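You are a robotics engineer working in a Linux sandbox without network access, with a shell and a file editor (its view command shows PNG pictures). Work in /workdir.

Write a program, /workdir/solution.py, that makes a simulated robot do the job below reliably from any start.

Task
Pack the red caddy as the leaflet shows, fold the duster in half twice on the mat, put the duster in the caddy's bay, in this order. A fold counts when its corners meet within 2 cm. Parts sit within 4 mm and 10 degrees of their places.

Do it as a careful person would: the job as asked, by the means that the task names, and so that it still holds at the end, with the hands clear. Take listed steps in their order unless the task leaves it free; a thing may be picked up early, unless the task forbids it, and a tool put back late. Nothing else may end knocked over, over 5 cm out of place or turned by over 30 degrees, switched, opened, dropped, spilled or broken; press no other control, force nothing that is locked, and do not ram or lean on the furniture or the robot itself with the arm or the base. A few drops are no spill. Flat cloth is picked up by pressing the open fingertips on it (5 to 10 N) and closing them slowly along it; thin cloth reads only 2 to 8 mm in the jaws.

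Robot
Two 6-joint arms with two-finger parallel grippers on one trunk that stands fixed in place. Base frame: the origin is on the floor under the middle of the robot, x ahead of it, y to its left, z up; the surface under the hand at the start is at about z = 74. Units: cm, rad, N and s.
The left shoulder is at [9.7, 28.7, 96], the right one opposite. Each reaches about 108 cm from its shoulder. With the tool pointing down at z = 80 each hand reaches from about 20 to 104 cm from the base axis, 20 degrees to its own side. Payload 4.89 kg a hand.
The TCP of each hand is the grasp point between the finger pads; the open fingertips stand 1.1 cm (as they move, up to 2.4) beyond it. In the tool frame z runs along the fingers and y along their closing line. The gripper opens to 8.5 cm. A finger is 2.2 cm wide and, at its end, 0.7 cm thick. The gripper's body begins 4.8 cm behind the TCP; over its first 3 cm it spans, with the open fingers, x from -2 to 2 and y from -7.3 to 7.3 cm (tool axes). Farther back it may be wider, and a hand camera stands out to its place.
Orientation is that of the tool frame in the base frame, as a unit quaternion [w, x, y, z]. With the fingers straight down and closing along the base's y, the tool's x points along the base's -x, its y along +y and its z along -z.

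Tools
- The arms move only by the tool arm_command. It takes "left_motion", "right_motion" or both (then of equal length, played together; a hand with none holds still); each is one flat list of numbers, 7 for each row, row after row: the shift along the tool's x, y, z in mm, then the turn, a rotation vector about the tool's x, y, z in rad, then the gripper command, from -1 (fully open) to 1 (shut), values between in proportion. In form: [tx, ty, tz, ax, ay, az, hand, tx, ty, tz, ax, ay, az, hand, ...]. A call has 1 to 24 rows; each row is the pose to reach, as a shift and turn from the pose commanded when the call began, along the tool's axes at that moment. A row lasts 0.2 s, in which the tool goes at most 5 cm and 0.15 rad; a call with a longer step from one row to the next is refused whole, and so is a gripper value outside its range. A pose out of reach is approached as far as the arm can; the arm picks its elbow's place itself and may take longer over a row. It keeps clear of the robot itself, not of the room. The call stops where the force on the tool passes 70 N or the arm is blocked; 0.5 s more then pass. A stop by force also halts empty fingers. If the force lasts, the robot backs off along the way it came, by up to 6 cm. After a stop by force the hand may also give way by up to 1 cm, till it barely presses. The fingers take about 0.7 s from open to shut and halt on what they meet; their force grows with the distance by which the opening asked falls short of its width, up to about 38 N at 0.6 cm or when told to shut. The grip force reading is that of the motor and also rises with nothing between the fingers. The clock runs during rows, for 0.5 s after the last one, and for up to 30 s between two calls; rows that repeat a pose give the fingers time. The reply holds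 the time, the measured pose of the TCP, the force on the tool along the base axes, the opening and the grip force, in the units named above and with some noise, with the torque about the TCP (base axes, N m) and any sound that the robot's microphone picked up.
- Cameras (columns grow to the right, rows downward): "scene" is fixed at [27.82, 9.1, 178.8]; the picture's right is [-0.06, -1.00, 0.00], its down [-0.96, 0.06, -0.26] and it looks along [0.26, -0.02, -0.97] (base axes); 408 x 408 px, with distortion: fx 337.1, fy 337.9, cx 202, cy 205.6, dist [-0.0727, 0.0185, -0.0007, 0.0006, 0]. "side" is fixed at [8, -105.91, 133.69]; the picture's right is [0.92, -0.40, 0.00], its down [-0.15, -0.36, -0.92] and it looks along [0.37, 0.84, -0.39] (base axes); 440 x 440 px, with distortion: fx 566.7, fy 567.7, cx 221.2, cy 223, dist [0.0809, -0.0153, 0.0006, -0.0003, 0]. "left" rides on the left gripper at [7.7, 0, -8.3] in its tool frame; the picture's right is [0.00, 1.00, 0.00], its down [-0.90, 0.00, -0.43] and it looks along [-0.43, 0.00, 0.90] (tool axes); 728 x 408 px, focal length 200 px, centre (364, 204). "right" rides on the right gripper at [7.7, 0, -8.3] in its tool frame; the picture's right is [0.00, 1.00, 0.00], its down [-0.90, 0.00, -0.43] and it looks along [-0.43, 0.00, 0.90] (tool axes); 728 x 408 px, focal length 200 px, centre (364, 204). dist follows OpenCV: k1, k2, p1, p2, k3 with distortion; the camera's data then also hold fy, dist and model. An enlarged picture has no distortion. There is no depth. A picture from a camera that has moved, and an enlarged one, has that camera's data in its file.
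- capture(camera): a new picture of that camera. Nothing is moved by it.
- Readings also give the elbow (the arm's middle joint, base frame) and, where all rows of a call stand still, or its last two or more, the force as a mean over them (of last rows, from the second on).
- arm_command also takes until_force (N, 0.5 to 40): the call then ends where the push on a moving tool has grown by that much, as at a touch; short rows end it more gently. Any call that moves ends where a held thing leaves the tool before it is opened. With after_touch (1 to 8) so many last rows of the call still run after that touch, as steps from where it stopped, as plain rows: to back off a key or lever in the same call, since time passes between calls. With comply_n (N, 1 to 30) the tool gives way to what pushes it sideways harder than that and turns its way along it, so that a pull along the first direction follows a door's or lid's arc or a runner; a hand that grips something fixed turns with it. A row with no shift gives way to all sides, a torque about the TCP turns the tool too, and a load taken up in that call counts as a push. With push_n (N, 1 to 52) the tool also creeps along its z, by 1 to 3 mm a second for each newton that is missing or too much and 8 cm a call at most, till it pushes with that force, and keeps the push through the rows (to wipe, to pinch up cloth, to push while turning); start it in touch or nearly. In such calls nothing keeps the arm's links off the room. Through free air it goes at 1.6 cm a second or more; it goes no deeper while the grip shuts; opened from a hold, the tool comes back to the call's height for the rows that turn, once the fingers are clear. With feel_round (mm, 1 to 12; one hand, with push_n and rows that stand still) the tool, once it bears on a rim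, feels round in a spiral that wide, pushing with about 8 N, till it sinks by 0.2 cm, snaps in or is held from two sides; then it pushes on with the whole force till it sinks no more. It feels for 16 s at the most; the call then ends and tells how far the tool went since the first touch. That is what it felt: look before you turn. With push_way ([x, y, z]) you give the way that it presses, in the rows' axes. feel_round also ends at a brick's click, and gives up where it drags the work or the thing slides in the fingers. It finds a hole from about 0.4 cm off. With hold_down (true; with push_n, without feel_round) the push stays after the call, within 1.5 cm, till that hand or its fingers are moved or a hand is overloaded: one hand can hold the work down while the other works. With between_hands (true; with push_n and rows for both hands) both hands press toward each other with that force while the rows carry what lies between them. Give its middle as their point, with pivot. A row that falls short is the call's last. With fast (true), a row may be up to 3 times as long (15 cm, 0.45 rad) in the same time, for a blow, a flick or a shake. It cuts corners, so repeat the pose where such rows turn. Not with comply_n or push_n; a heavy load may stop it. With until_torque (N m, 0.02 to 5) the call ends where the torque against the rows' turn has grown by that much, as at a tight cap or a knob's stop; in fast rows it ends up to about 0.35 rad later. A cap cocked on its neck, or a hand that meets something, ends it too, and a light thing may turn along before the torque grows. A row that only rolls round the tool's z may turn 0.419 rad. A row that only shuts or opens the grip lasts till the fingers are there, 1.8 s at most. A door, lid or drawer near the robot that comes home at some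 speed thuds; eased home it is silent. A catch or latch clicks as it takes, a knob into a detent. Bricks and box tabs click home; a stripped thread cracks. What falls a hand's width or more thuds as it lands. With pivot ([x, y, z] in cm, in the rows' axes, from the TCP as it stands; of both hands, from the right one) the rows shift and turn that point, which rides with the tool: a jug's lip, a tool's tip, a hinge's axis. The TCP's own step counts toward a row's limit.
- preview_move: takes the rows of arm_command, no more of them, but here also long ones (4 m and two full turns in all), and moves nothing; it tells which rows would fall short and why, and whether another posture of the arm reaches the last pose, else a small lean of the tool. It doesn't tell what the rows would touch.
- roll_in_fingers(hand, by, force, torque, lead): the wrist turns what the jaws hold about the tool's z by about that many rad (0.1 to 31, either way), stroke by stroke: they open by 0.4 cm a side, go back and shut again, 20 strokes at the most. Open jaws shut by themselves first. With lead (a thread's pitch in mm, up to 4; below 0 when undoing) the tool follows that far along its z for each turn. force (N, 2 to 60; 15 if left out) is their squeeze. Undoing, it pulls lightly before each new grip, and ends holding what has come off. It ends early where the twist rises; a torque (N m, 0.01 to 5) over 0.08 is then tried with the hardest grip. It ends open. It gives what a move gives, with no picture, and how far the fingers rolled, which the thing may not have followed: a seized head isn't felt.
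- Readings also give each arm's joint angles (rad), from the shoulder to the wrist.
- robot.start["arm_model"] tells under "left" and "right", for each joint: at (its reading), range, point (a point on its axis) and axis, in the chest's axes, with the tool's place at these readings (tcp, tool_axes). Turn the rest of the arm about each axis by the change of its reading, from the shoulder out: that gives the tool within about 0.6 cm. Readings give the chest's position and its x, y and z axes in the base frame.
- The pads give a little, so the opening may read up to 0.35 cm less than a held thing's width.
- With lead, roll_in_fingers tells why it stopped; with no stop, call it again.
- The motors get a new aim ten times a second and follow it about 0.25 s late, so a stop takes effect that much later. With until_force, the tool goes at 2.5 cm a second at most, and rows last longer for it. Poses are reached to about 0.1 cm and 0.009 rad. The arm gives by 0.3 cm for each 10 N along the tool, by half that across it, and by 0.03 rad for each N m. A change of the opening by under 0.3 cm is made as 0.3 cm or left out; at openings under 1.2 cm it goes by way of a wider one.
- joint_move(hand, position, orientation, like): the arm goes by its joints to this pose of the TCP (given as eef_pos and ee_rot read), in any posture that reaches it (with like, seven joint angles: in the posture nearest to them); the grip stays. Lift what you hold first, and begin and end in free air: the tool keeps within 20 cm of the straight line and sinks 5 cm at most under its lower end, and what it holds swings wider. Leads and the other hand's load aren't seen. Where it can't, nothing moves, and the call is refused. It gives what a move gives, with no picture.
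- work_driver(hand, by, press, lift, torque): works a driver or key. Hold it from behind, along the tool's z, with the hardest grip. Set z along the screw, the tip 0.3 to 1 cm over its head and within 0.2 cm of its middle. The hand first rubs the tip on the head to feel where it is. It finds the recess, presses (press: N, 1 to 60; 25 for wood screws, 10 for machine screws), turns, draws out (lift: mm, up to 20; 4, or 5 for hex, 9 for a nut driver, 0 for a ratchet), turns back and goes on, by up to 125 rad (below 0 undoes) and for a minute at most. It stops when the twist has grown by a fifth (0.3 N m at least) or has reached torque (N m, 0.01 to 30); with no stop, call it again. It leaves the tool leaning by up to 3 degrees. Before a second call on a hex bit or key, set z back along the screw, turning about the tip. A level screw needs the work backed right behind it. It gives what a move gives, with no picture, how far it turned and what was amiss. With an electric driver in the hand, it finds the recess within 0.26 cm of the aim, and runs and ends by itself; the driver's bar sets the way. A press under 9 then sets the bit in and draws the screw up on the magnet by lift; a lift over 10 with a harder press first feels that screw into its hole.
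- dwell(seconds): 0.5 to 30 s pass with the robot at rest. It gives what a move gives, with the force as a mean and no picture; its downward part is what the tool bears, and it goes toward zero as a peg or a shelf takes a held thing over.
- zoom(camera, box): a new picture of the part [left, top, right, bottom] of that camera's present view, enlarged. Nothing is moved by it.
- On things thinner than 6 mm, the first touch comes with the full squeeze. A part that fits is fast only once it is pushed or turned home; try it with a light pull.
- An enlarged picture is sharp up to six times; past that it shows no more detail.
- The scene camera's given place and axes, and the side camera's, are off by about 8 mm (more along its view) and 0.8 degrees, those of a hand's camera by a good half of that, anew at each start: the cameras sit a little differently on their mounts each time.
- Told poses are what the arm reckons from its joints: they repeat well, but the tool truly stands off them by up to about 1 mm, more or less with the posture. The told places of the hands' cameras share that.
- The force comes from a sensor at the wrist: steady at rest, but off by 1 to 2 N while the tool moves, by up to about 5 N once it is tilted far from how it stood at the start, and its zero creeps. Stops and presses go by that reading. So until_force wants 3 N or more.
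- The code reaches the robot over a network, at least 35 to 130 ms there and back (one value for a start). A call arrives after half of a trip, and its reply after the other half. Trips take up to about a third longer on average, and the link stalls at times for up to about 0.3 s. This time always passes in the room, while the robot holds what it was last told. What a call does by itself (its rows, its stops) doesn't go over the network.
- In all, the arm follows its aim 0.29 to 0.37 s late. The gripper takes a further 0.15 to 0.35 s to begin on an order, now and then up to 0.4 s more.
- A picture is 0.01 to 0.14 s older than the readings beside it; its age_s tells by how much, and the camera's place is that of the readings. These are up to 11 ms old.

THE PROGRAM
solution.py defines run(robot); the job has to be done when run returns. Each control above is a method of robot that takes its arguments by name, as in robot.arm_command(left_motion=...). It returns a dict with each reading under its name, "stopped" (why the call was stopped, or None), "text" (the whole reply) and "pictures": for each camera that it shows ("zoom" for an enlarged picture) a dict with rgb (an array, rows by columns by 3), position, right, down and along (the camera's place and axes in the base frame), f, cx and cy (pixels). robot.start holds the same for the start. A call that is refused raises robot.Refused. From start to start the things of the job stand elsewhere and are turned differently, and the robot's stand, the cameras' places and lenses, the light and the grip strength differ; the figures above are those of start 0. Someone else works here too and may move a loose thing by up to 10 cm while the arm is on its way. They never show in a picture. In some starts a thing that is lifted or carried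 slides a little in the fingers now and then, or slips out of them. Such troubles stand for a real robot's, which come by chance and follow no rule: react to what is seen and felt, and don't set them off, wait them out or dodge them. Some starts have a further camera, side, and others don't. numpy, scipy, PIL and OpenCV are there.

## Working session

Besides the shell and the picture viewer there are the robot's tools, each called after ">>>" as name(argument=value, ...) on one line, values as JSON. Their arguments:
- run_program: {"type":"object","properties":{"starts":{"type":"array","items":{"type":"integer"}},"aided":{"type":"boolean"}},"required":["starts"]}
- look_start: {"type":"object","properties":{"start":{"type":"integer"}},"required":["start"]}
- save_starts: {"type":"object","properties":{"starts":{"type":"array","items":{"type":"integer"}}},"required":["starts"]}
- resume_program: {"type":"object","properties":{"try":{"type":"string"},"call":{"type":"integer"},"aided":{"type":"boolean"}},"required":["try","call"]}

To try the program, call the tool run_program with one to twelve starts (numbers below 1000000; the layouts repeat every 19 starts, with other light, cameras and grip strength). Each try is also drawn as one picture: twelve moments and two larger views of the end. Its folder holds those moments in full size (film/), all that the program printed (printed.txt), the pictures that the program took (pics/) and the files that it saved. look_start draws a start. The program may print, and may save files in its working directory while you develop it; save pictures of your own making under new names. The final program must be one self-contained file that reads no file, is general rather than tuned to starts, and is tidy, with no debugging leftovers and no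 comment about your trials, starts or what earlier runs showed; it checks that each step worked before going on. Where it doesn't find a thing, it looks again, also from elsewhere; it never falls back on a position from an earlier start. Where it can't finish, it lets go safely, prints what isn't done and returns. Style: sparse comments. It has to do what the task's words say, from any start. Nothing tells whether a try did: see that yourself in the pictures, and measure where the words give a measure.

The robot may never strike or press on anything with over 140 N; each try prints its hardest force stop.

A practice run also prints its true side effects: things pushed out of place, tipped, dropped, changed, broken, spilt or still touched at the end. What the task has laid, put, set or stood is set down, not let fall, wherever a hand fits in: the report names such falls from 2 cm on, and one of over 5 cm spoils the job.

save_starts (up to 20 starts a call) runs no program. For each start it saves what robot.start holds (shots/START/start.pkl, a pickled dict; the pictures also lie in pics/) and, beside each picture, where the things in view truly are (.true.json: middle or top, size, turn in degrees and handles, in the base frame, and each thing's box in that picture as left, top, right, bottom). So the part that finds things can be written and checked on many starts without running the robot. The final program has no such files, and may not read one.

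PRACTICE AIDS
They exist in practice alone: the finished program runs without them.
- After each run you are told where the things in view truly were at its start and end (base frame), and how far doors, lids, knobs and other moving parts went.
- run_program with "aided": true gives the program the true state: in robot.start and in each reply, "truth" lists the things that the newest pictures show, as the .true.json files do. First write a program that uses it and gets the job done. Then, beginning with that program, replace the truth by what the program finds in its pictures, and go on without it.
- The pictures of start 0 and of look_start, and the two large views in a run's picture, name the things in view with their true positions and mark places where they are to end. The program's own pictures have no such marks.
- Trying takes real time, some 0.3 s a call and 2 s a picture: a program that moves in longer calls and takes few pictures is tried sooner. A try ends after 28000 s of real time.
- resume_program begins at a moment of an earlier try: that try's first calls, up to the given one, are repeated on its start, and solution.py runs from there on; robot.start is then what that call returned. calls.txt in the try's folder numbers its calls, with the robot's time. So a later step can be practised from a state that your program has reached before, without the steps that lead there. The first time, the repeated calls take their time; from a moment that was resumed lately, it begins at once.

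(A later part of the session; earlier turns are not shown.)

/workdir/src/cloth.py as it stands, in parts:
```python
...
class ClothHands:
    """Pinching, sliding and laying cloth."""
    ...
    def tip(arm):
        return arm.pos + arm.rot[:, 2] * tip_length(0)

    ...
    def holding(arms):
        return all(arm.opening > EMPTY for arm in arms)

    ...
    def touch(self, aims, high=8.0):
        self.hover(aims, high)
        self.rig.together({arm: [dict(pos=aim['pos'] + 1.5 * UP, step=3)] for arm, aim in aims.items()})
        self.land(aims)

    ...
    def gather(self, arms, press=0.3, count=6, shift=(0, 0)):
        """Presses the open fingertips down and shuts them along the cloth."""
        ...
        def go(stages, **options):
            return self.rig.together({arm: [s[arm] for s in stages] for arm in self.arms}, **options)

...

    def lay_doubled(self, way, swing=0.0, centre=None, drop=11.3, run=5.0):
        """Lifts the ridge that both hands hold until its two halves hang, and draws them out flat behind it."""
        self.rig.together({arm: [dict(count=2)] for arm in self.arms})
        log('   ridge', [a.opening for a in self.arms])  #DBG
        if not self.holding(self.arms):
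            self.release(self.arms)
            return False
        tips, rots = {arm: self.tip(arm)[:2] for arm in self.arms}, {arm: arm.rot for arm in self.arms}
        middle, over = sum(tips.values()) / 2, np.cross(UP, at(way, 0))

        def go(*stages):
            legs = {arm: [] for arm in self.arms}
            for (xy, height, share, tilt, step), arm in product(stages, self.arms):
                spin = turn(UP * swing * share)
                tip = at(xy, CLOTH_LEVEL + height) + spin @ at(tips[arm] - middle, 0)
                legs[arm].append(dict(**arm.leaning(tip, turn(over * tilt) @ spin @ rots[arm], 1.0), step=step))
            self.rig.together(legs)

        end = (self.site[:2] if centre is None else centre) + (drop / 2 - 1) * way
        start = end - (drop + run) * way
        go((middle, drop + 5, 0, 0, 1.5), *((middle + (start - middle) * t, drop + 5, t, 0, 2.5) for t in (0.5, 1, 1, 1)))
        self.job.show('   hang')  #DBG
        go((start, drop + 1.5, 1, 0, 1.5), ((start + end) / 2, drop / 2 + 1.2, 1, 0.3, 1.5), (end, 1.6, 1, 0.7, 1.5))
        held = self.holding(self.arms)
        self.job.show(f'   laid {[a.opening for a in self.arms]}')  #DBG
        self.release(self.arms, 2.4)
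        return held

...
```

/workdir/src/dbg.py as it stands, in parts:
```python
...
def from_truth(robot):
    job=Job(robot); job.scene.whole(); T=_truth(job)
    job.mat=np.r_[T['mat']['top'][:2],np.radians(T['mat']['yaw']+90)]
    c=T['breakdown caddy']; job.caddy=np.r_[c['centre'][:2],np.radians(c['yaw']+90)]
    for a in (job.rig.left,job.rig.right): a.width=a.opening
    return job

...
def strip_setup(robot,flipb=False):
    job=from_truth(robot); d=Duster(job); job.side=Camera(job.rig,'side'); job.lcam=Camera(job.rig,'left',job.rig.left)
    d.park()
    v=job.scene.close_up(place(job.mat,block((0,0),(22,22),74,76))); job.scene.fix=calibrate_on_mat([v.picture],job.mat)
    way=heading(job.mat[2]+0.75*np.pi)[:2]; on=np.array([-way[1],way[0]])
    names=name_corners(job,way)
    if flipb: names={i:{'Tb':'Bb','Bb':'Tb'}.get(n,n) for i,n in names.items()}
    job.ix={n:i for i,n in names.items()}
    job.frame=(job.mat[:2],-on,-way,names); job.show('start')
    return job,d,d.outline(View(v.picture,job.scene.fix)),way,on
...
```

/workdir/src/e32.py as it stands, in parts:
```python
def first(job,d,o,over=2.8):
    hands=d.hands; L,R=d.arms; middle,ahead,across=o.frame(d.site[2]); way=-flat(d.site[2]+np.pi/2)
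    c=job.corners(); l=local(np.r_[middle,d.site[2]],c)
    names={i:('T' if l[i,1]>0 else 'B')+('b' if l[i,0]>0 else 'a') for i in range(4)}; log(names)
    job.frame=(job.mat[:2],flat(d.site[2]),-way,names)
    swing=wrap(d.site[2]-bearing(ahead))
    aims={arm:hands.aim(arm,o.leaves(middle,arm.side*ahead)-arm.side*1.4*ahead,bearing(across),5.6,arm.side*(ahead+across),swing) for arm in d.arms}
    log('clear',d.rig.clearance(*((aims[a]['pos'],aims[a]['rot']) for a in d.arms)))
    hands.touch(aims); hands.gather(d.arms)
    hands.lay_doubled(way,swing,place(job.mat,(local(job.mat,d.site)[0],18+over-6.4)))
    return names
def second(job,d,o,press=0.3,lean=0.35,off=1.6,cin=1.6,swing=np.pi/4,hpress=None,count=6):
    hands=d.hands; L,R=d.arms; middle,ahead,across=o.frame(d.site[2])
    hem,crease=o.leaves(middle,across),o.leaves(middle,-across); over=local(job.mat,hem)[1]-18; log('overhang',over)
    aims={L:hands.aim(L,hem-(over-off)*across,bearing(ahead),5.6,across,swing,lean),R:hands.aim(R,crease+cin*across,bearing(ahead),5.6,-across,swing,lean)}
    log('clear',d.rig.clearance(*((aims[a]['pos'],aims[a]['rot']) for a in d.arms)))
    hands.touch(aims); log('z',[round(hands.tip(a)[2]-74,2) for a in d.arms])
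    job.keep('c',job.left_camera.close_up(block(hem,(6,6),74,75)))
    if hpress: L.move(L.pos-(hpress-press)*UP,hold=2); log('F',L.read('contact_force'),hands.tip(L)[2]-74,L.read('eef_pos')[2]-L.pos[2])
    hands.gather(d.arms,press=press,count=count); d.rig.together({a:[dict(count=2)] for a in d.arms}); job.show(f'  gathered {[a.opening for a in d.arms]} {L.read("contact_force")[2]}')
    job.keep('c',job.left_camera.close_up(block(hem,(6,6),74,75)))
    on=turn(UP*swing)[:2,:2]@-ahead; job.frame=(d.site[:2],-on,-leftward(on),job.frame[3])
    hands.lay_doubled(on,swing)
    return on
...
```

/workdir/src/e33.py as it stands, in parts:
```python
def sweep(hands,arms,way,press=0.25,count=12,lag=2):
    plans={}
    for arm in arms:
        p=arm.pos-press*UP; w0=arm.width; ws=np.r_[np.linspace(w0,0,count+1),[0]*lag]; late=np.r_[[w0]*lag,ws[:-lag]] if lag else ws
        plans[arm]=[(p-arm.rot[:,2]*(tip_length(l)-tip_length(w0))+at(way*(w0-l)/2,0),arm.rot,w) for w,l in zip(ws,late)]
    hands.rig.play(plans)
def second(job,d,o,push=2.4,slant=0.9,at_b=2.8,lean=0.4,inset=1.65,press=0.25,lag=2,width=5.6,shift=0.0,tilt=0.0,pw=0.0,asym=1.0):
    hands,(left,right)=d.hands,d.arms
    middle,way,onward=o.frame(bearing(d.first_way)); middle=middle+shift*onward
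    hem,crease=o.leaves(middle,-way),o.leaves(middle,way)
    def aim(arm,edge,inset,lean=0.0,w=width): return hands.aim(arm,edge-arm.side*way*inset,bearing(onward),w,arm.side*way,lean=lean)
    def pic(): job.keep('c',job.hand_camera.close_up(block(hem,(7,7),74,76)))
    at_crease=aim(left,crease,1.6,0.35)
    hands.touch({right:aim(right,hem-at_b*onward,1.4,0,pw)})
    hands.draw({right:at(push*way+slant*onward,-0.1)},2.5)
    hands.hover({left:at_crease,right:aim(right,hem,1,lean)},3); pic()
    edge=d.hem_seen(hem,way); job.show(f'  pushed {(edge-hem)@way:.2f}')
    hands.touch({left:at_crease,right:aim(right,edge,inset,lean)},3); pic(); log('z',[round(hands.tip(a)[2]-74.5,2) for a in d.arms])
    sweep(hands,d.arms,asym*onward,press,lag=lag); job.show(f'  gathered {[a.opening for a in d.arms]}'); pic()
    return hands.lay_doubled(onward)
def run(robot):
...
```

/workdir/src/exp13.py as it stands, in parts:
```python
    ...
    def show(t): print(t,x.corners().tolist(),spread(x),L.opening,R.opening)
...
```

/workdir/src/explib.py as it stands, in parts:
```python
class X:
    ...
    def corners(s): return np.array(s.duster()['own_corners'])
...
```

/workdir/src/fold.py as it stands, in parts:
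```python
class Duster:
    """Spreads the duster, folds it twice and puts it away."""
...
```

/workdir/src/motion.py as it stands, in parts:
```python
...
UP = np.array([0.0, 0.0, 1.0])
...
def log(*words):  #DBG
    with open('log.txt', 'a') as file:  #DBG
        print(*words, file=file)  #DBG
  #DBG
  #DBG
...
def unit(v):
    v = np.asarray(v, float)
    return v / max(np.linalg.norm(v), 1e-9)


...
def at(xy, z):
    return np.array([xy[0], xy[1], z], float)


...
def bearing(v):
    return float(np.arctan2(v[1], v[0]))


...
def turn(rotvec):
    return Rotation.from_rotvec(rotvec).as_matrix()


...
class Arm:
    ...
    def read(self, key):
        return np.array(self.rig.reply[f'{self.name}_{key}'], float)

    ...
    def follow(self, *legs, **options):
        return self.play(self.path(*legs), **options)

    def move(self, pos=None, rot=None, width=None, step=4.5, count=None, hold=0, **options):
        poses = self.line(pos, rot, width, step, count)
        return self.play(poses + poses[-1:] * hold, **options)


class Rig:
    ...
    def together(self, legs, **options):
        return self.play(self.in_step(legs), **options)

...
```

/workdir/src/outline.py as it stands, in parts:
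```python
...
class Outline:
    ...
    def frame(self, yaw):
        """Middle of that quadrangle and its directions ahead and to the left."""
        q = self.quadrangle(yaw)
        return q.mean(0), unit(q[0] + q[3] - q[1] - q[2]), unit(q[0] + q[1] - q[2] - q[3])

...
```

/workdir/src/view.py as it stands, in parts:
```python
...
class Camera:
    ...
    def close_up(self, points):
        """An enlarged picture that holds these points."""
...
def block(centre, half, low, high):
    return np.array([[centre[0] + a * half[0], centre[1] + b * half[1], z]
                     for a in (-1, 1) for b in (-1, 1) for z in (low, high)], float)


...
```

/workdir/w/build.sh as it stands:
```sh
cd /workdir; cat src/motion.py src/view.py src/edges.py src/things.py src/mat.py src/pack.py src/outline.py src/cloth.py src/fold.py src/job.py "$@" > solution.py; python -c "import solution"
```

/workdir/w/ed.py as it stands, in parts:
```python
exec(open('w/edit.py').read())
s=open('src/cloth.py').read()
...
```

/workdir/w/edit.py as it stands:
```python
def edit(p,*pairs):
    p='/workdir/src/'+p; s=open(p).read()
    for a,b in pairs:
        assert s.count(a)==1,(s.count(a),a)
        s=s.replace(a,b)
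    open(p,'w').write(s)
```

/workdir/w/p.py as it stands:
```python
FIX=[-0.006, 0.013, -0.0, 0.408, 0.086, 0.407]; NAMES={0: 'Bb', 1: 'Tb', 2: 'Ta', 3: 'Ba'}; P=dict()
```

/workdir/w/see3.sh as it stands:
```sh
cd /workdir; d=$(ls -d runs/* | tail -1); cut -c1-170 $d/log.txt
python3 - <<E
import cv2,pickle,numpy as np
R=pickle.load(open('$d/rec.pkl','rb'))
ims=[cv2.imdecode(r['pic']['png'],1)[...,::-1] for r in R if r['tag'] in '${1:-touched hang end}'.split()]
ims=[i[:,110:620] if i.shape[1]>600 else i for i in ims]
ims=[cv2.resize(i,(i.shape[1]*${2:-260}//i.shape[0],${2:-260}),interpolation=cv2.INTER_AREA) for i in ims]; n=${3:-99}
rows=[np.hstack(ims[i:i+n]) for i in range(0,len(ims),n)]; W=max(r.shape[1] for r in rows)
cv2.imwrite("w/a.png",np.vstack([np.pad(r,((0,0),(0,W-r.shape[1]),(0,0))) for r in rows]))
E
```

```bash
cd /workdir; sh w/see3.sh c 260 3
```

```text
FOLD1 391 t359 Ba(-13.9,6.4,0.2) Bb(13.9,6.3,0.1) Ta(-13.8,6.3,1.0) Tb(13.5,6.0,0.3) [0.5, 0.8]
{}
  pushed -0.02 t372 Ba(-13.9,6.4,0.3) Bb(13.9,6.3,0.1) Ta(-13.5,6.3,1.0) Tb(12.0,5.7,0.4) [0.8, 2.1]
z [np.float64(0.17), np.float64(0.18)]
  gathered [0.52, 0.52] t383 Ba(-13.3,6.4,0.3) Bb(8.8,6.5,0.1) Ta(-13.3,6.1,0.8) Tb(7.1,5.9,0.3) [0.6, 1.8]
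   ridge [0.52, 0.52]
   hang t388 Ba(11.2,6.4,4.6) Bb(13.6,6.9,4.9) Ta(8.4,5.7,5.6) Tb(12.9,6.3,7.2) 5.3
   laid [0.29, 0.36] t393 Ba(6.3,7.0,0.4) Bb(6.6,7.1,0.6) Ta(4.9,4.9,0.1) Tb(4.6,6.6,1.3) 2.9
FOLD2 202 t400 Ba(6.4,6.9,0.4) Bb(6.7,7.1,0.6) Ta(4.9,4.9,0.1) Tb(4.7,6.5,1.3) 3.0
 nudged by [0.8 1.1] t412 Ba(6.4,7.0,0.1) Bb(6.9,7.1,0.1) Ta(4.9,4.7,0.1) Tb(6.0,6.4,0.6) 3.1
```

View /workdir/w/a.png

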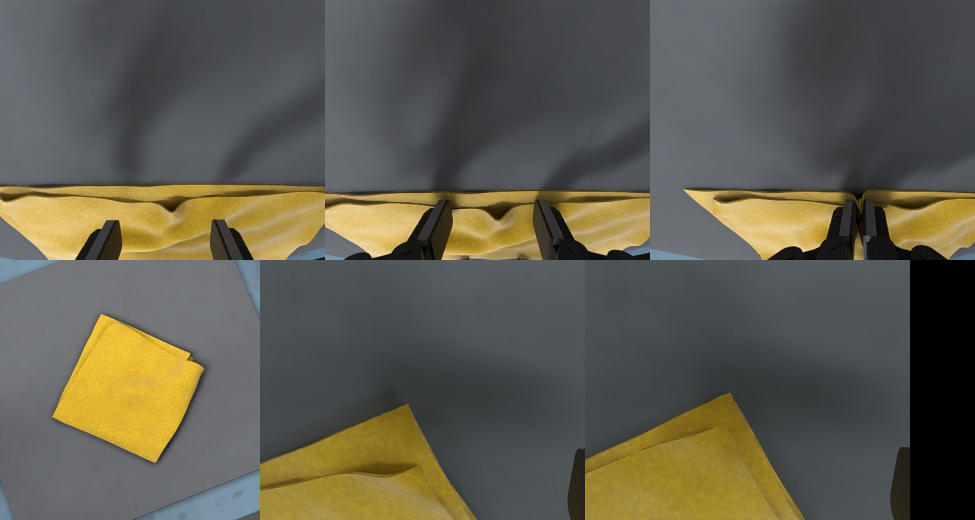

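```bash
cd /workdir; cat > src/e34.py <<'E'

def run(robot):
    job=from_truth(robot); job.hand_camera.fix=np.array(FIX); d=Duster(job); hands=d.hands; L,R=d.arms; way,on=d.first_way,d.second_way
    job.side=Camera(job.rig,'side')
    job.frame=(d.site[:2],-on,-way,NAMES); ix={n:i for i,n in NAMES.items()}
    c=job.corners()[ix['Ta'],:2]; inward=unit(way-on)
    def pic(): job.keep('c',job.side.close_up(block(c,(3,3),74,76))); job.show('  now')
    pic()
    for inset,force,t in ((1.0,15,2),(1.0,45,2),(2.5,45,2),(1.5,30,25)):
        hands.touch({R:hands.aim(R,c+inset*inward,bearing(inward),0.0,-inward)},4); p=R.pos
        R.move(p-force/33*UP,step=0.3); job.rig.reply=robot.dwell(seconds=t); log(inset,R.read('contact_force'))
        R.follow(dict(pos=p+5*UP,step=1),dict(count=3)); pic()
E
sh w/build.sh src/dbg.py src/e34.py w/p.py
```

```text
(no output)
```

>>> resume_program(try="095_start7", call=144, aided=true)

```text
start 7: the program ran to its end; ended at 424 s after 34 calls; force stops 0; side effects: none; picture: runs/101_start7/film.png
truly, at the start (base frame, cm): breakdown caddy middle [61.5, -28.5, 75.3], turned -90.0 degrees; chain lube can middle [71.0, -8.5, 79.4], turned -90.0 degrees; brake fluid bottle middle [71.0, 13.5, 78.4], turned -90.0 degrees; bulb carton middle [71.0, 2.5, 77.3], turned -90.0 degrees; patch tin middle [60.5, 2.5, 75.7], turned -90.0 degrees; fuse carton middle [50.5, -8.5, 75.6], turned -90.0 degrees; tape roll middle [60.5, 13.5, 75.4], turned -90.0 degrees; spark plug carton middle [60.5, -8.5, 75.6], turned -90.0 degrees; box spanner middle [50.5, 7.5, 75.5], turned -90.0 degrees; duster middle [77.4, 34.6, 76.0], its own corners [[70.3, 40.4, 75.8], [75.2, 34.4, 74.3], [72.9, 29.0, 74.1], [83.1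, 41.6, 74.1]], 24% lying open; mat top [60.5, 2.5, 74.5], turned -90.0 degrees; caddy's bay top [52.9, -28.5, 74.3], turned -90.0 degrees; rubber mat middle [60.5, 2.5, 74.2], turned -90.0 degrees
truly, at the end (base frame, cm): breakdown caddy middle [61.5, -28.5, 75.3], turned -90.0 degrees; chain lube can middle [76.0, -22.3, 80.3], turned -90.0 degrees; brake fluid bottle middle [76.1, -28.5, 79.3], turned -90.0 degrees; bulb carton middle [76.2, -34.7, 78.2], turned -90.0 degrees; patch tin middle [70.0, -22.3, 76.6], turned -91.0 degrees; fuse carton middle [70.0, -28.7, 76.5], turned -90.0 degrees; tape roll middle [70.1, -34.8, 76.3], turned -90.0 degrees; spark plug carton middle [64.4, -23.9, 76.5], turned -90.0 degrees; box spanner middle [64.5, -33.4, 76.9], turned -90.0 degrees; duster middle [59.1, 2.9, 74.7], its own corners [[73.5, 8.3, 74.6], [72.9, 8.2, 74.8], [53.8, -11.5, 75.3], [54.0, -11.6, 74.8]], 52% lying open; mat top [60.5, 2.5, 74.5], turned -90.0 degrees; caddy's bay top [52.9, -28.5, 74.3], turned -90.0 degrees; rubber mat middle [60.5, 2.5, 74.2], turned -90.0 degrees; leaflet middle [91.4, -4.9, 87.3], turned -89.0 degrees
```

```bash
cd /workdir; sh w/see3.sh c 260 5
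```

```text
  now t356 Ba(-13.9,6.4,0.2) Bb(13.9,6.3,0.1) Ta(-13.8,6.3,1.0) Tb(13.5,6.0,0.3) [0.5, 0.8]
1.0 [-1.1 -1.   9.4]
  now t368 Ba(-13.9,6.4,0.2) Bb(13.9,6.3,0.1) Ta(-13.8,6.3,0.8) Tb(13.6,5.9,0.3) [0.5, 0.6]
1.0 [-2.8 -2.3 31.2]
  now t379 Ba(-13.7,6.5,0.3) Bb(14.1,6.3,0.1) Ta(-13.7,6.4,0.8) Tb(13.7,5.9,0.3) [0.5, 0.5]
2.5 [-3.5 -3.  30.7]
  now t390 Ba(-13.5,6.6,0.3) Bb(14.3,6.4,0.1) Ta(-13.5,6.4,0.8) Tb(13.9,6.0,0.3) [0.5, 0.5]
1.5 [ 0.4  0.  21.5]
  now t423 Ba(-13.3,6.6,0.3) Bb(14.6,6.4,0.1) Ta(-13.4,6.4,0.8) Tb(14.1,6.0,0.3) [0.5, 0.6]
```

View /workdir/w/a.png

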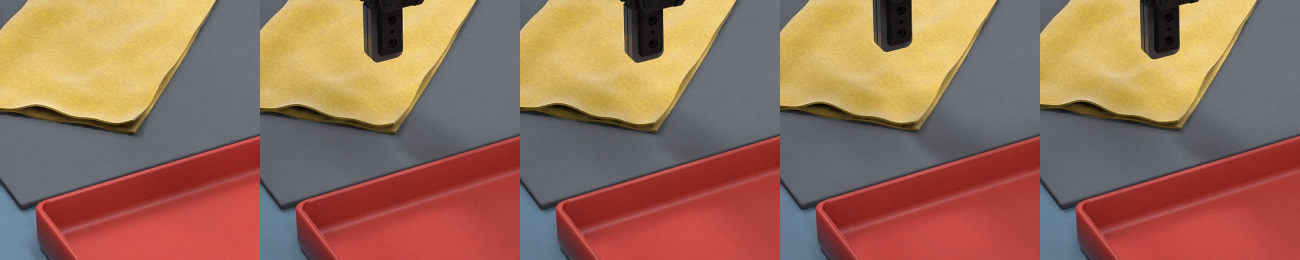

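```bash
cd /workdir; python - <<'E'
exec(open('w/edit.py').read())
s=open('src/cloth.py').read()
a=s.index("        end = (self.site[:2] if centre"); b=s.index("        held = self.holding(self.arms)")
s=s[:a]+'''        end = (self.site[:2] if centre is None else centre) + (drop / 2 - 1) * way
        start = end + LANDING[0][0] * way
        go((middle, drop + 5, 0, 0, 1.5), *((middle + (start - middle) * t, drop + 5, t, 0, 2.5) for t in (0.5, 1, 1, 1)))
        self.job.show('   hang')  #DBG
        for along, height, tilt in LANDING:
            go((end + along * way, height, 1, tilt, 1.5))
            self.job.show('     ..')  #DBG
            self.job.keep('s', self.job.side.close_up(block(end + (along / 2 - 5) * way, (9, 9), 74, 86)))  #DBG
'''+s[b:]
s=s.replace(", drop=11.3, run=5.0",", drop=11.3")
open('src/cloth.py','w').write(s)
s=open('src/e33.py').read()
s=s.replace("return hands.lay_doubled(onward)","return hands.lay_doubled(onward,0,d.site[:2]+5*onward)").replace("d=Duster(job);","d=Duster(job); job.side=Camera(job.rig,'side');")
open('src/e33.py','w').write(s)
E
echo "FIX=[-0.006, 0.013, -0.0, 0.408, 0.086, 0.407]; NAMES={0: 'Bb', 1: 'Tb', 2: 'Ta', 3: 'Ba'}; P=dict(); LANDING=[(-22,12.3,0),(-17,10.8,0.1),(-12,9.3,0.25),(-6,6,0.45),(0,1.6,0.7)]" > w/p.py
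sh w/build.sh src/dbg.py src/e33.py w/p.py
```

```text
(no output)
```

>>> resume_program(try="095_start7", call=144, aided=true)

```text
start 7: the program ran to its end; ended at 420 s after 48 calls; force stops 0; side effects: none; picture: runs/102_start7/film.png
truly, at the start (base frame, cm): breakdown caddy middle [61.5, -28.5, 75.3], turned -90.0 degrees; chain lube can middle [71.0, -8.5, 79.4], turned -90.0 degrees; brake fluid bottle middle [71.0, 13.5, 78.4], turned -90.0 degrees; bulb carton middle [71.0, 2.5, 77.3], turned -90.0 degrees; patch tin middle [60.5, 2.5, 75.7], turned -90.0 degrees; fuse carton middle [50.5, -8.5, 75.6], turned -90.0 degrees; tape roll middle [60.5, 13.5, 75.4], turned -90.0 degrees; spark plug carton middle [60.5, -8.5, 75.6], turned -90.0 degrees; box spanner middle [50.5, 7.5, 75.5], turned -90.0 degrees; duster middle [77.4, 34.6, 76.0], its own corners [[70.3, 40.4, 75.8], [75.2, 34.4, 74.3], [72.9, 29.0, 74.1], [83.1, 41.6, 74.1]], 24% lying open; mat top [60.5, 2.5, 74.5], turned -90.0 degrees; caddy's bay top [52.9, -28.5, 74.3], turned -90.0 degrees; rubber mat middle [60.5, 2.5, 74.2], turned -90.0 degrees
truly, at the end (base frame, cm): breakdown caddy middle [61.5, -28.5, 75.3], turned -90.0 degrees; chain lube can middle [76.0, -22.3, 80.3], turned -90.0 degrees; brake fluid bottle middle [76.1, -28.5, 79.3], turned -90.0 degrees; bulb carton middle [76.2, -34.7, 78.2], turned -90.0 degrees; patch tin middle [70.0, -22.3, 76.6], turned -91.0 degrees; fuse carton middle [70.0, -28.7, 76.5], turned -90.0 degrees; tape roll middle [70.1, -34.8, 76.3], turned -90.0 degrees; spark plug carton middle [64.4, -23.9, 76.5], turned -90.0 degrees; box spanner middle [64.5, -33.4, 76.9], turned -90.0 degrees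; duster middle [55.1, -0.7, 75.1], its own corners [[64.7, -0.5, 74.8], [64.3, -0.9, 75.1], [63.4, -1.2, 74.6], [64.2, -0.3, 74.7]], 26% lying open; mat top [60.5, 2.5, 74.5], turned -90.0 degrees; caddy's bay top [52.9, -28.5, 74.3], turned -90.0 degrees; rubber mat middle [60.5, 2.5, 74.2], turned -90.0 degrees; leaflet middle [91.4, -4.9, 87.3], turned -89.0 degrees
```

```bash
cd /workdir; sh w/see3.sh s 300 5
```

```text
FOLD1 391 t359 Ba(-13.9,6.4,0.2) Bb(13.9,6.3,0.1) Ta(-13.8,6.3,1.0) Tb(13.5,6.0,0.3) [0.5, 0.8]
{}
  pushed 0.08 t372 Ba(-13.9,6.4,0.3) Bb(13.9,6.3,0.1) Ta(-13.4,6.2,1.0) Tb(11.7,5.8,0.3) [0.9, 2.3]
z [np.float64(0.2), np.float64(0.15)]
  gathered [0.65, 0.36] t383 Ba(-13.1,6.3,0.3) Bb(8.8,6.6,0.1) Ta(-13.2,6.1,0.7) Tb(7.0,5.9,0.3) [0.5, 2.0]
   ridge [0.65, 0.36]
   hang t389 Ba(11.0,5.6,4.7) Bb(13.5,6.3,4.8) Ta(9.8,5.7,5.5) Tb(13.1,5.2,6.7) 3.9
     .. t390 Ba(10.4,5.6,0.8) Bb(13.4,6.3,0.8) Ta(9.5,5.7,1.6) Tb(12.9,5.2,2.8) 3.9
     .. t393 Ba(8.3,5.7,0.1) Bb(9.9,5.8,0.1) Ta(5.7,5.7,0.1) Tb(8.8,4.8,1.6) 4.2
     .. t394 Ba(8.2,5.5,0.1) Bb(8.3,5.9,0.2) Ta(5.4,5.7,0.1) Tb(6.8,5.1,0.9) 2.8
     .. t396 Ba(5.7,5.5,0.1) Bb(5.6,5.9,0.2) Ta(3.5,5.8,0.1) Tb(4.1,5.1,0.6) 2.1
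     .. t398 Ba(1.8,5.8,0.2) Bb(1.7,6.1,0.3) Ta(0.7,5.9,0.1) Tb(0.1,5.5,0.7) 1.8
   laid [0.29, 0.31] t398 Ba(1.8,5.8,0.2) Bb(1.7,6.1,0.3) Ta(0.7,5.9,0.1) Tb(0.1,5.5,0.7) 1.8
FOLD2 197 t405 Ba(1.9,5.9,0.2) Bb(1.7,6.1,0.3) Ta(0.7,5.9,0.1) Tb(0.1,5.5,0.7) 1.9
 nudged by [1.4 0.6] t419 Ba(1.9,5.9,0.2) Bb(2.1,6.4,0.3) Ta(0.7,5.9,0.1) Tb(1.6,6.4,0.6) 1.5
```

View /workdir/w/a.png

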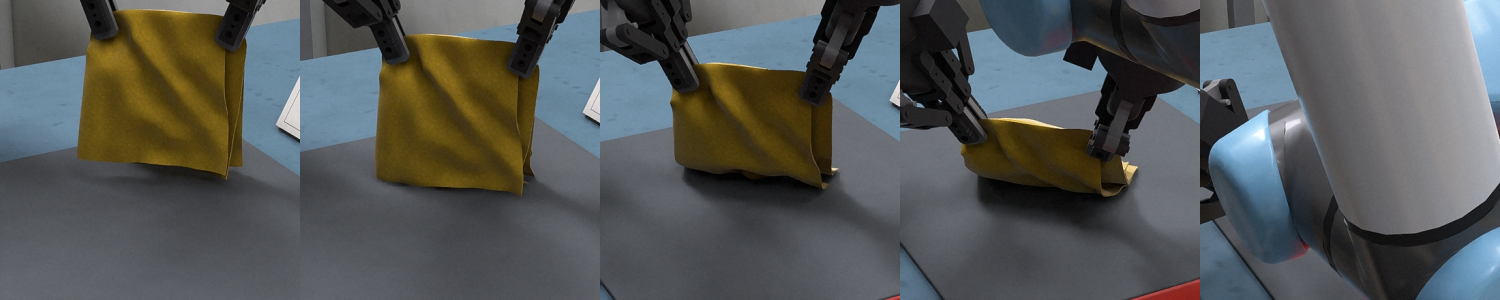

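```bash
cd /workdir; python - <<'E'
s=open('src/cloth.py').read()
a=s.index("        start = end + LANDING"); b=s.index("        held = self.holding(self.arms)")
s=s[:a]+'''        start = end - 22 * way
        go((middle, drop + 5, 0, 0, 1.5), *((middle + (start - middle) * t, drop + 5, t, 0, 2.5) for t in (0.5, 1, 1, 1)))
        self.job.show('   hang')  #DBG
        go(*((end - back * way, height, 1, tilt, 1.2) for back, height, tilt in
             ((22, drop + 1, 0), (12, drop - 2, 0.25), (6, drop / 2 + 0.4, 0.45), (0, 1.6, 0.7))))
'''+s[b:]
open('src/cloth.py','w').write(s)
E
echo "FIX=[-0.006, 0.013, -0.0, 0.408, 0.086, 0.407]; NAMES={0: 'Bb', 1: 'Tb', 2: 'Ta', 3: 'Ba'}; P=dict(lean=0.2,inset=1.75,slant=1.3,shift=-0.3)" > w/p.py
sh w/build.sh src/dbg.py src/e33.py w/p.py
```

```text
(no output)
```

>>> resume_program(try="095_start7", call=144, aided=true)

```text
start 7: the program ran to its end; ended at 410 s after 34 calls; force stops 0; side effects: none; picture: runs/103_start7/film.png
truly, at the start (base frame, cm): breakdown caddy middle [61.5, -28.5, 75.3], turned -90.0 degrees; chain lube can middle [71.0, -8.5, 79.4], turned -90.0 degrees; brake fluid bottle middle [71.0, 13.5, 78.4], turned -90.0 degrees; bulb carton middle [71.0, 2.5, 77.3], turned -90.0 degrees; patch tin middle [60.5, 2.5, 75.7], turned -90.0 degrees; fuse carton middle [50.5, -8.5, 75.6], turned -90.0 degrees; tape roll middle [60.5, 13.5, 75.4], turned -90.0 degrees; spark plug carton middle [60.5, -8.5, 75.6], turned -90.0 degrees; box spanner middle [50.5, 7.5, 75.5], turned -90.0 degrees; duster middle [77.4, 34.6, 76.0], its own corners [[70.3, 40.4, 75.8], [75.2, 34.4, 74.3], [72.9, 29.0, 74.1], [83.1, 41.6, 74.1]], 24% lying open; mat top [60.5, 2.5, 74.5],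 turned -90.0 degrees; caddy's bay top [52.9, -28.5, 74.3], turned -90.0 degrees; rubber mat middle [60.5, 2.5, 74.2], turned -90.0 degrees
truly, at the end (base frame, cm): breakdown caddy middle [61.5, -28.5, 75.3], turned -90.0 degrees; chain lube can middle [76.0, -22.3, 80.3], turned -90.0 degrees; brake fluid bottle middle [76.1, -28.5, 79.3], turned -90.0 degrees; bulb carton middle [76.2, -34.7, 78.2], turned -90.0 degrees; patch tin middle [70.0, -22.3, 76.6], turned -91.0 degrees; fuse carton middle [70.0, -28.7, 76.5], turned -90.0 degrees; tape roll middle [70.1, -34.8, 76.3], turned -90.0 degrees; spark plug carton middle [64.4, -23.9, 76.5], turned -90.0 degrees; box spanner middle [64.5, -33.4, 76.9], turned -90.0 degrees; duster middle [53.9, 2.6, 75.3], its own corners [[58.7, 9.8, 74.8], [61.7, -2.2, 74.8], [63.3, -1.1, 74.6], [60.0, 11.3, 74.6]], 33% lying open; mat top [60.5, 2.5, 74.5], turned -90.0 degrees; caddy's bay top [52.9, -28.5, 74.3], turned -90.0 degrees; rubber mat middle [60.5, 2.5, 74.2], turned -90.0 degrees; leaflet middle [91.4, -4.9, 87.3], turned -89.0 degrees
```

```bash
cd /workdir; sh w/see3.sh c 200 6
```

```text
FOLD1 391 t359 Ba(-13.9,6.4,0.2) Bb(13.9,6.3,0.1) Ta(-13.8,6.3,1.0) Tb(13.5,6.0,0.3) [0.5, 0.8]
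{'lean': 0.2, 'inset': 1.75, 'slant': 1.3, 'shift': -0.3}
  pushed -0.00 t373 Ba(-13.9,6.4,0.3) Bb(13.9,6.3,0.1) Ta(-13.5,6.3,1.0) Tb(11.2,5.8,0.3) [0.8, 2.8]
z [np.float64(0.19), np.float64(-0.06)]
  gathered [0.31, 0.21] t383 Ba(-13.2,6.4,0.3) Bb(8.6,6.4,0.1) Ta(-12.9,6.2,0.7) Tb(5.7,6.2,0.3) [0.6, 2.9]
   ridge [0.31, 0.21]
   hang t389 Ba(7.5,-4.0,0.1) Bb(8.8,-4.7,0.1) Ta(10.7,4.7,5.2) Tb(14.7,5.4,7.5) [1.5, 4.7]
   laid [0.29, 0.21] t396 Ba(7.1,-5.3,0.1) Bb(5.2,-5.2,0.3) Ta(0.8,5.7,0.1) Tb(-1.2,5.4,0.3) [2.0, 2.0]
FOLD2 254 t403 Ba(7.1,-5.3,0.1) Bb(5.2,-5.2,0.3) Ta(0.7,5.8,0.1) Tb(-1.2,5.4,0.3) [2.0, 2.0]
```

View /workdir/w/a.png

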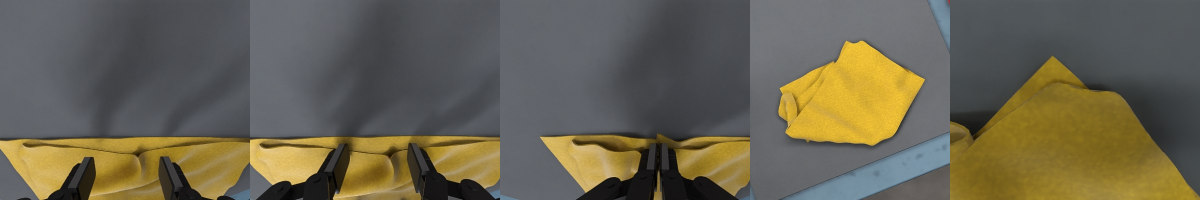

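```bash
cd /workdir; echo "FIX=[-0.006, 0.013, -0.0, 0.408, 0.086, 0.407]; NAMES={0: 'Bb', 1: 'Tb', 2: 'Ta', 3: 'Ba'}; P=dict(lean=0.45,inset=1.65,push=2.8,slant=0.8,shift=-0.3,width=4.6,at_b=2.6)" > w/p.py
sh w/build.sh src/dbg.py src/e33.py w/p.py
```

```text
(no output)
```

>>> resume_program(try="095_start7", call=144, aided=true)

```text
start 7: the program ran to its end; ended at 410 s after 34 calls; force stops 0; side effects: none; picture: runs/104_start7/film.png
truly, at the start (base frame, cm): breakdown caddy middle [61.5, -28.5, 75.3], turned -90.0 degrees; chain lube can middle [71.0, -8.5, 79.4], turned -90.0 degrees; brake fluid bottle middle [71.0, 13.5, 78.4], turned -90.0 degrees; bulb carton middle [71.0, 2.5, 77.3], turned -90.0 degrees; patch tin middle [60.5, 2.5, 75.7], turned -90.0 degrees; fuse carton middle [50.5, -8.5, 75.6], turned -90.0 degrees; tape roll middle [60.5, 13.5, 75.4], turned -90.0 degrees; spark plug carton middle [60.5, -8.5, 75.6], turned -90.0 degrees; box spanner middle [50.5, 7.5, 75.5], turned -90.0 degrees; duster middle [77.4, 34.6, 76.0], its own corners [[70.3, 40.4, 75.8], [75.2, 34.4, 74.3], [72.9, 29.0, 74.1], [83.1, 41.6, 74.1]], 24% lying open; mat top [60.5, 2.5, 74.5], turned -90.0 degrees; caddy's bay top [52.9, -28.5, 74.3], turned -90.0 degrees; rubber mat middle [60.5, 2.5, 74.2], turned -90.0 degrees
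truly, at the end (base frame, cm): breakdown caddy middle [61.5, -28.5, 75.3], turned -90.0 degrees; chain lube can middle [76.0, -22.3, 80.3], turned -90.0 degrees; brake fluid bottle middle [76.1, -28.5, 79.3], turned -90.0 degrees; bulb carton middle [76.2, -34.7, 78.2], turned -90.0 degrees; patch tin middle [70.0, -22.3, 76.6], turned -91.0 degrees; fuse carton middle [70.0, -28.7, 76.5], turned -90.0 degrees; tape roll middle [70.1, -34.8, 76.3], turned -90.0 degrees; spark plug carton middle [64.4, -23.9, 76.5], turned -90.0 degrees; box spanner middle [64.5, -33.4, 76.9], turned -90.0 degrees; duster middle [53.3, 4.1, 75.3], its own corners [[55.0, 16.5, 74.6], [62.7, -0.9, 74.6], [63.3, 1.0, 74.6], [56.6, 9.7, 74.6]], 42% lying open; mat top [60.5, 2.5, 74.5], turned -90.0 degrees; caddy's bay top [52.9, -28.5, 74.3], turned -90.0 degrees; rubber mat middle [60.5, 2.5, 74.2], turned -90.0 degrees; leaflet middle [91.4, -4.9, 87.3], turned -89.0 degrees
```

```bash
cd /workdir; sh w/see3.sh c 260 3
```

```text
FOLD1 391 t359 Ba(-13.9,6.4,0.2) Bb(13.9,6.3,0.1) Ta(-13.8,6.3,1.0) Tb(13.5,6.0,0.3) [0.5, 0.8]
{'lean': 0.45, 'inset': 1.65, 'push': 2.8, 'slant': 0.8, 'shift': -0.3, 'width': 4.6, 'at_b': 2.6}
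  pushed 0.05 t373 Ba(-13.9,6.4,0.3) Bb(13.9,6.3,0.1) Ta(-13.3,6.2,1.0) Tb(11.9,5.8,0.3) [1.0, 2.1]
z [np.float64(0.35), np.float64(0.38)]
  gathered [0.29, 0.73] t384 Ba(-13.4,6.3,0.3) Bb(9.4,6.9,0.1) Ta(-13.1,6.0,0.8) Tb(7.9,5.2,0.3) [0.6, 2.2]
   ridge [0.29, 0.73]
   hang t389 Ba(4.1,-6.2,0.1) Bb(8.0,-11.1,0.1) Ta(11.0,4.2,4.1) Tb(14.8,5.6,6.9) [4.9, 6.2]
   laid [0.23, 0.68] t396 Ba(3.6,-6.6,0.1) Bb(7.4,-12.4,0.1) Ta(2.2,4.3,0.1) Tb(0.4,5.2,0.1) [2.0, 7.0]
FOLD2 319 t403 Ba(3.6,-6.6,0.1) Bb(7.3,-12.5,0.1) Ta(2.2,4.3,0.1) Tb(0.4,5.2,0.1) [2.0, 7.0]
```

View /workdir/w/a.png

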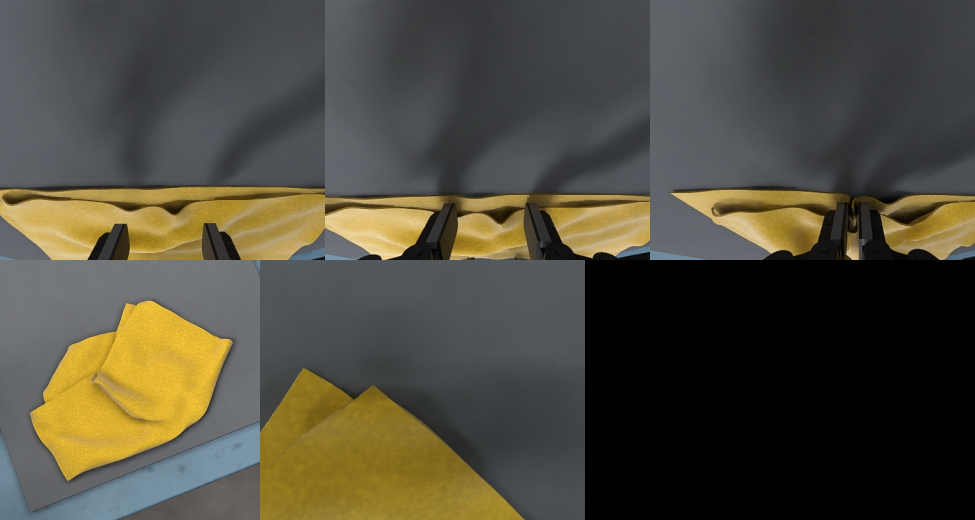

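```bash
cd /workdir; python - <<'E'
s=open('src/e32.py').read(); t=open('src/e33.py').read()
s=t[:t.index('def second')]+s
s=s.replace("hands.gather(d.arms,press=press,count=count);","sweep(hands,d.arms,-ahead,press);").replace("hands.lay_doubled(on,swing)","hands.lay_doubled(on,swing,d.site[:2]+5*on)")
s=s.replace("    hands.touch(aims); log('z'","    aims[L]['rot']=turn(np.cross(UP,at(ahead,0))*tilt)@aims[L]['rot']\n    hands.touch(aims); log('z'").replace("count=6)","count=6,tilt=0.0,clean=0.4)").replace("5.6,-across,swing,lean)","5.6,-across,swing,clean)")
s=s.replace("o.frame(d.site[2])\n    hem,crease","o.frame(d.site[2]); middle=middle+shift*ahead\n    hem,crease").replace("tilt=0.0,clean","shift=0.0,tilt=0.0,clean")
open('src/e32.py','w').write(s)
E
echo "NAMES={0: 'Ba', 1: 'Ta', 2: 'Tb', 3: 'Bb'}; P=dict(hpress=0.7,lean=0.08,cin=1.6,off=1.7)" > w/p.py
sh w/build.sh src/dbg.py src/e32.py w/p.py
```

```text
(no output)
```

>>> resume_program(try="097_start7", call=131, aided=true)

```text
start 7: the program ran to its end; ended at 382 s after 28 calls; force stops 0; side effects: none; picture: runs/105_start7/film.png
truly, at the start (base frame, cm): breakdown caddy middle [61.5, -28.5, 75.3], turned -90.0 degrees; chain lube can middle [71.0, -8.5, 79.4], turned -90.0 degrees; brake fluid bottle middle [71.0, 13.5, 78.4], turned -90.0 degrees; bulb carton middle [71.0, 2.5, 77.3], turned -90.0 degrees; patch tin middle [60.5, 2.5, 75.7], turned -90.0 degrees; fuse carton middle [50.5, -8.5, 75.6], turned -90.0 degrees; tape roll middle [60.5, 13.5, 75.4], turned -90.0 degrees; spark plug carton middle [60.5, -8.5, 75.6], turned -90.0 degrees; box spanner middle [50.5, 7.5, 75.5], turned -90.0 degrees; duster middle [77.4, 34.6, 76.0], its own corners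 [[70.3, 40.4, 75.8], [75.2, 34.4, 74.3], [72.9, 29.0, 74.1], [83.1, 41.6, 74.1]], 24% lying open; mat top [60.5, 2.5, 74.5], turned -90.0 degrees; caddy's bay top [52.9, -28.5, 74.3], turned -90.0 degrees; rubber mat middle [60.5, 2.5, 74.2], turned -90.0 degrees
truly, at the end (base frame, cm): breakdown caddy middle [61.5, -28.5, 75.3], turned -90.0 degrees; chain lube can middle [76.0, -22.3, 80.3], turned -90.0 degrees; brake fluid bottle middle [76.1, -28.5, 79.3], turned -90.0 degrees; bulb carton middle [76.2, -34.7, 78.2], turned -90.0 degrees; patch tin middle [70.0, -22.3, 76.6], turned -91.0 degrees; fuse carton middle [70.0, -28.7, 76.5], turned -90.0 degrees; tape roll middle [70.1, -34.8, 76.3], turned -90.0 degrees; spark plug carton middle [64.4, -23.9, 76.5], turned -90.0 degrees; box spanner middle [64.5, -33.4, 76.9], turned -90.0 degrees; duster middle [55.9, -1.5, 75.0], its own corners [[56.6, 8.1, 74.6], [54.7, 7.2, 75.1], [55.4, 7.7, 75.7], [57.4, 7.7, 75.3]], 28% lying open; mat top [60.5, 2.5, 74.5], turned -90.0 degrees; caddy's bay top [52.9, -28.5, 74.3], turned -90.0 degrees; rubber mat middle [60.5, 2.5, 74.2], turned -90.0 degrees; leaflet middle [91.4, -4.9, 87.3], turned -89.0 degrees
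```

```bash
cd /workdir; sh w/see3.sh c 260 5
```

```text
FOLD1 370 t338 Ba(-15.6,20.6,-0.1) Bb(12.0,20.5,0.0) Ta(-15.4,20.8,-0.1) Tb(12.3,20.8,0.2) [0.3, 0.5]
{'hpress': 0.7, 'lean': 0.08, 'cin': 1.6, 'off': 1.7}
overhang 2.957669414096898
clear 6.4493253062418034
z [np.float64(-0.05), np.float64(0.64)]
F [-0.5 -0.2  7.8] -0.446551468053741 0.35999999999999943
  gathered [0.36, 0.57] 12.9 t357 Ba(-15.1,21.0,-0.4) Bb(7.7,20.3,0.1) Ta(-14.8,21.0,-0.2) Tb(6.9,20.7,0.4) [0.4, 0.9]
   ridge [0.36, 0.57]
   hang t363 Ba(11.6,6.0,4.3) Bb(14.0,5.1,4.3) Ta(10.2,6.5,6.1) Tb(15.0,6.4,5.8) 4.8
   laid [0.31, 0.29] t370 Ba(2.6,5.3,0.1) Bb(3.0,4.5,0.8) Ta(0.8,6.1,0.6) Tb(1.6,5.9,1.1) 2.8
FOLD2 209 t377 Ba(2.7,5.3,0.1) Bb(3.0,4.5,0.8) Ta(0.8,6.1,0.6) Tb(1.6,5.9,1.2) 2.8
```

View /workdir/w/a.png

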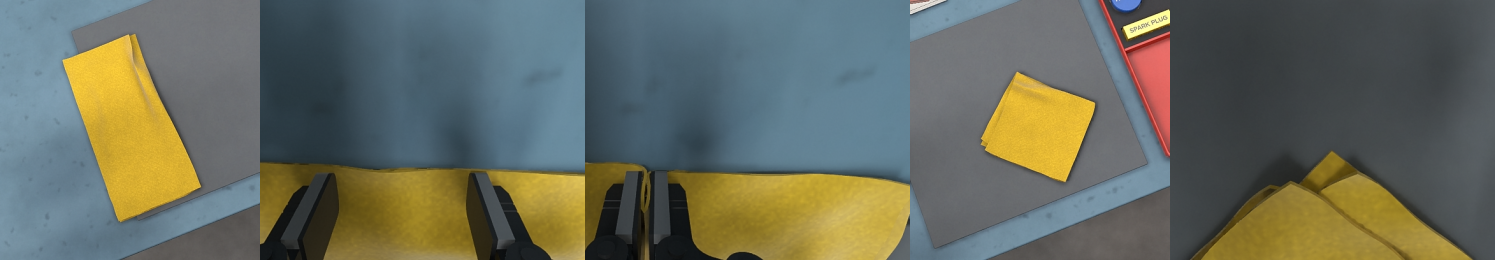

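```bash
cd /workdir; awk '$2>350 && $2<372' runs/105_start7/calls.txt | tr '\n' ';'
cat > src/e35.py <<'E'

def run(robot):
    job=from_truth(robot); L,R=job.rig.left,job.rig.right; job.side=Camera(job.rig,'side')
    for a in (L,R): a.width=0
    def pic():
        job.keep('c',job.left_camera.close_up(block(ClothHands.tip(L),(4,4),ClothHands.tip(L)[2]-9,ClothHands.tip(L)[2]+3))); log(job.corners().round(1).tolist(),ClothHands.tip(L).round(1),ClothHands.tip(R).round(1),L.opening,R.opening)
    pic()
    for h in (4,5,7):
        job.rig.together({a:[dict(pos=a.pos+h*UP,step=1.5),dict(count=3)] for a in (L,R)}); pic()
    job.keep('c',job.side.close_up(block(ClothHands.tip(R),(8,8),76,94)))
E
sh w/build.sh src/dbg.py src/e35.py
```

```text
146 351.4 s arm_command;147 355.7 s arm_command;148 356.8 s arm_command;149 356.9 s zoom;150 358.0 s arm_command;151 363.1 s arm_command;152 368.6 s arm_command;153 370.1 s arm_command;
```

>>> resume_program(try="105_start7", call=150, aided=true)

```text
start 7: the program ran to its end; ended at 365 s after 13 calls; force stops 0; side effects: kit cloth is still touched; picture: runs/106_start7/film.png
truly, at the start (base frame, cm): breakdown caddy middle [61.5, -28.5, 75.3], turned -90.0 degrees; chain lube can middle [71.0, -8.5, 79.4], turned -90.0 degrees; brake fluid bottle middle [71.0, 13.5, 78.4], turned -90.0 degrees; bulb carton middle [71.0, 2.5, 77.3], turned -90.0 degrees; patch tin middle [60.5, 2.5, 75.7], turned -90.0 degrees; fuse carton middle [50.5, -8.5, 75.6], turned -90.0 degrees; tape roll middle [60.5, 13.5, 75.4], turned -90.0 degrees; spark plug carton middle [60.5, -8.5, 75.6], turned -90.0 degrees; box spanner middle [50.5, 7.5, 75.5], turned -90.0 degrees; duster middle [77.4, 34.6, 76.0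], its own corners [[70.3, 40.4, 75.8], [75.2, 34.4, 74.3], [72.9, 29.0, 74.1], [83.1, 41.6, 74.1]], 24% lying open; mat top [60.5, 2.5, 74.5], turned -90.0 degrees; caddy's bay top [52.9, -28.5, 74.3], turned -90.0 degrees; rubber mat middle [60.5, 2.5, 74.2], turned -90.0 degrees
truly, at the end (base frame, cm): breakdown caddy middle [61.5, -28.5, 75.3], turned -90.0 degrees; chain lube can middle [76.0, -22.3, 80.3], turned -90.0 degrees; brake fluid bottle middle [76.1, -28.5, 79.3], turned -90.0 degrees; bulb carton middle [76.2, -34.7, 78.2], turned -90.0 degrees; patch tin middle [70.0, -22.3, 76.6], turned -91.0 degrees; fuse carton middle [70.0, -28.7, 76.5], turned -90.0 degrees; tape roll middle [70.1, -34.8, 76.3], turned -90.0 degrees; spark plug carton middle [64.4, -23.9, 76.5], turned -90.0 degrees; box spanner middle [64.5, -33.4, 76.9], turned -90.0 degrees; duster middle [56.4, 16.4, 85.1], its own corners [[55.5, 21.9, 77.4], [54.7, 22.7, 79.1], [58.8, 22.6, 79.0], [58.0, 21.4, 77.7]], 9% lying open; mat top [60.5, 2.5, 74.5], turned -90.0 degrees; caddy's bay top [52.9, -28.5, 74.3], turned -90.0 degrees; rubber mat middle [60.5, 2.5, 74.2], turned -90.0 degrees; leaflet middle [91.4, -4.9, 87.3], turned -89.0 degrees
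```

```bash
cd /workdir; sh w/see3.sh c 300 4
```

```text
[[45.3, 23.5, 74.1], [45.6, 23.4, 74.3], [67.4, 23.2, 74.9], [68.2, 22.8, 74.6]] [56.3 22.2 74.3] [56.  11.9 75.1] 0.36 0.57
[[45.4, 23.3, 74.1], [45.8, 23.2, 74.3], [66.2, 22.8, 75.1], [67.1, 22.4, 74.7]] [56.3 22.2 78.3] [56.  11.9 79.1] 0.36 0.29
[[49.1, 22.9, 74.3], [49.8, 23.0, 74.5], [62.7, 22.6, 75.0], [63.4, 22.3, 74.8]] [56.3 22.2 83.3] [56.  11.9 84.1] 0.36 0.29
[[55.3, 21.9, 77.5], [54.3, 22.7, 79.2], [58.6, 22.6, 79.0], [58.0, 21.4, 77.7]] [56.3 22.2 90.3] [56.  11.9 91.1] 0.36 0.29
```

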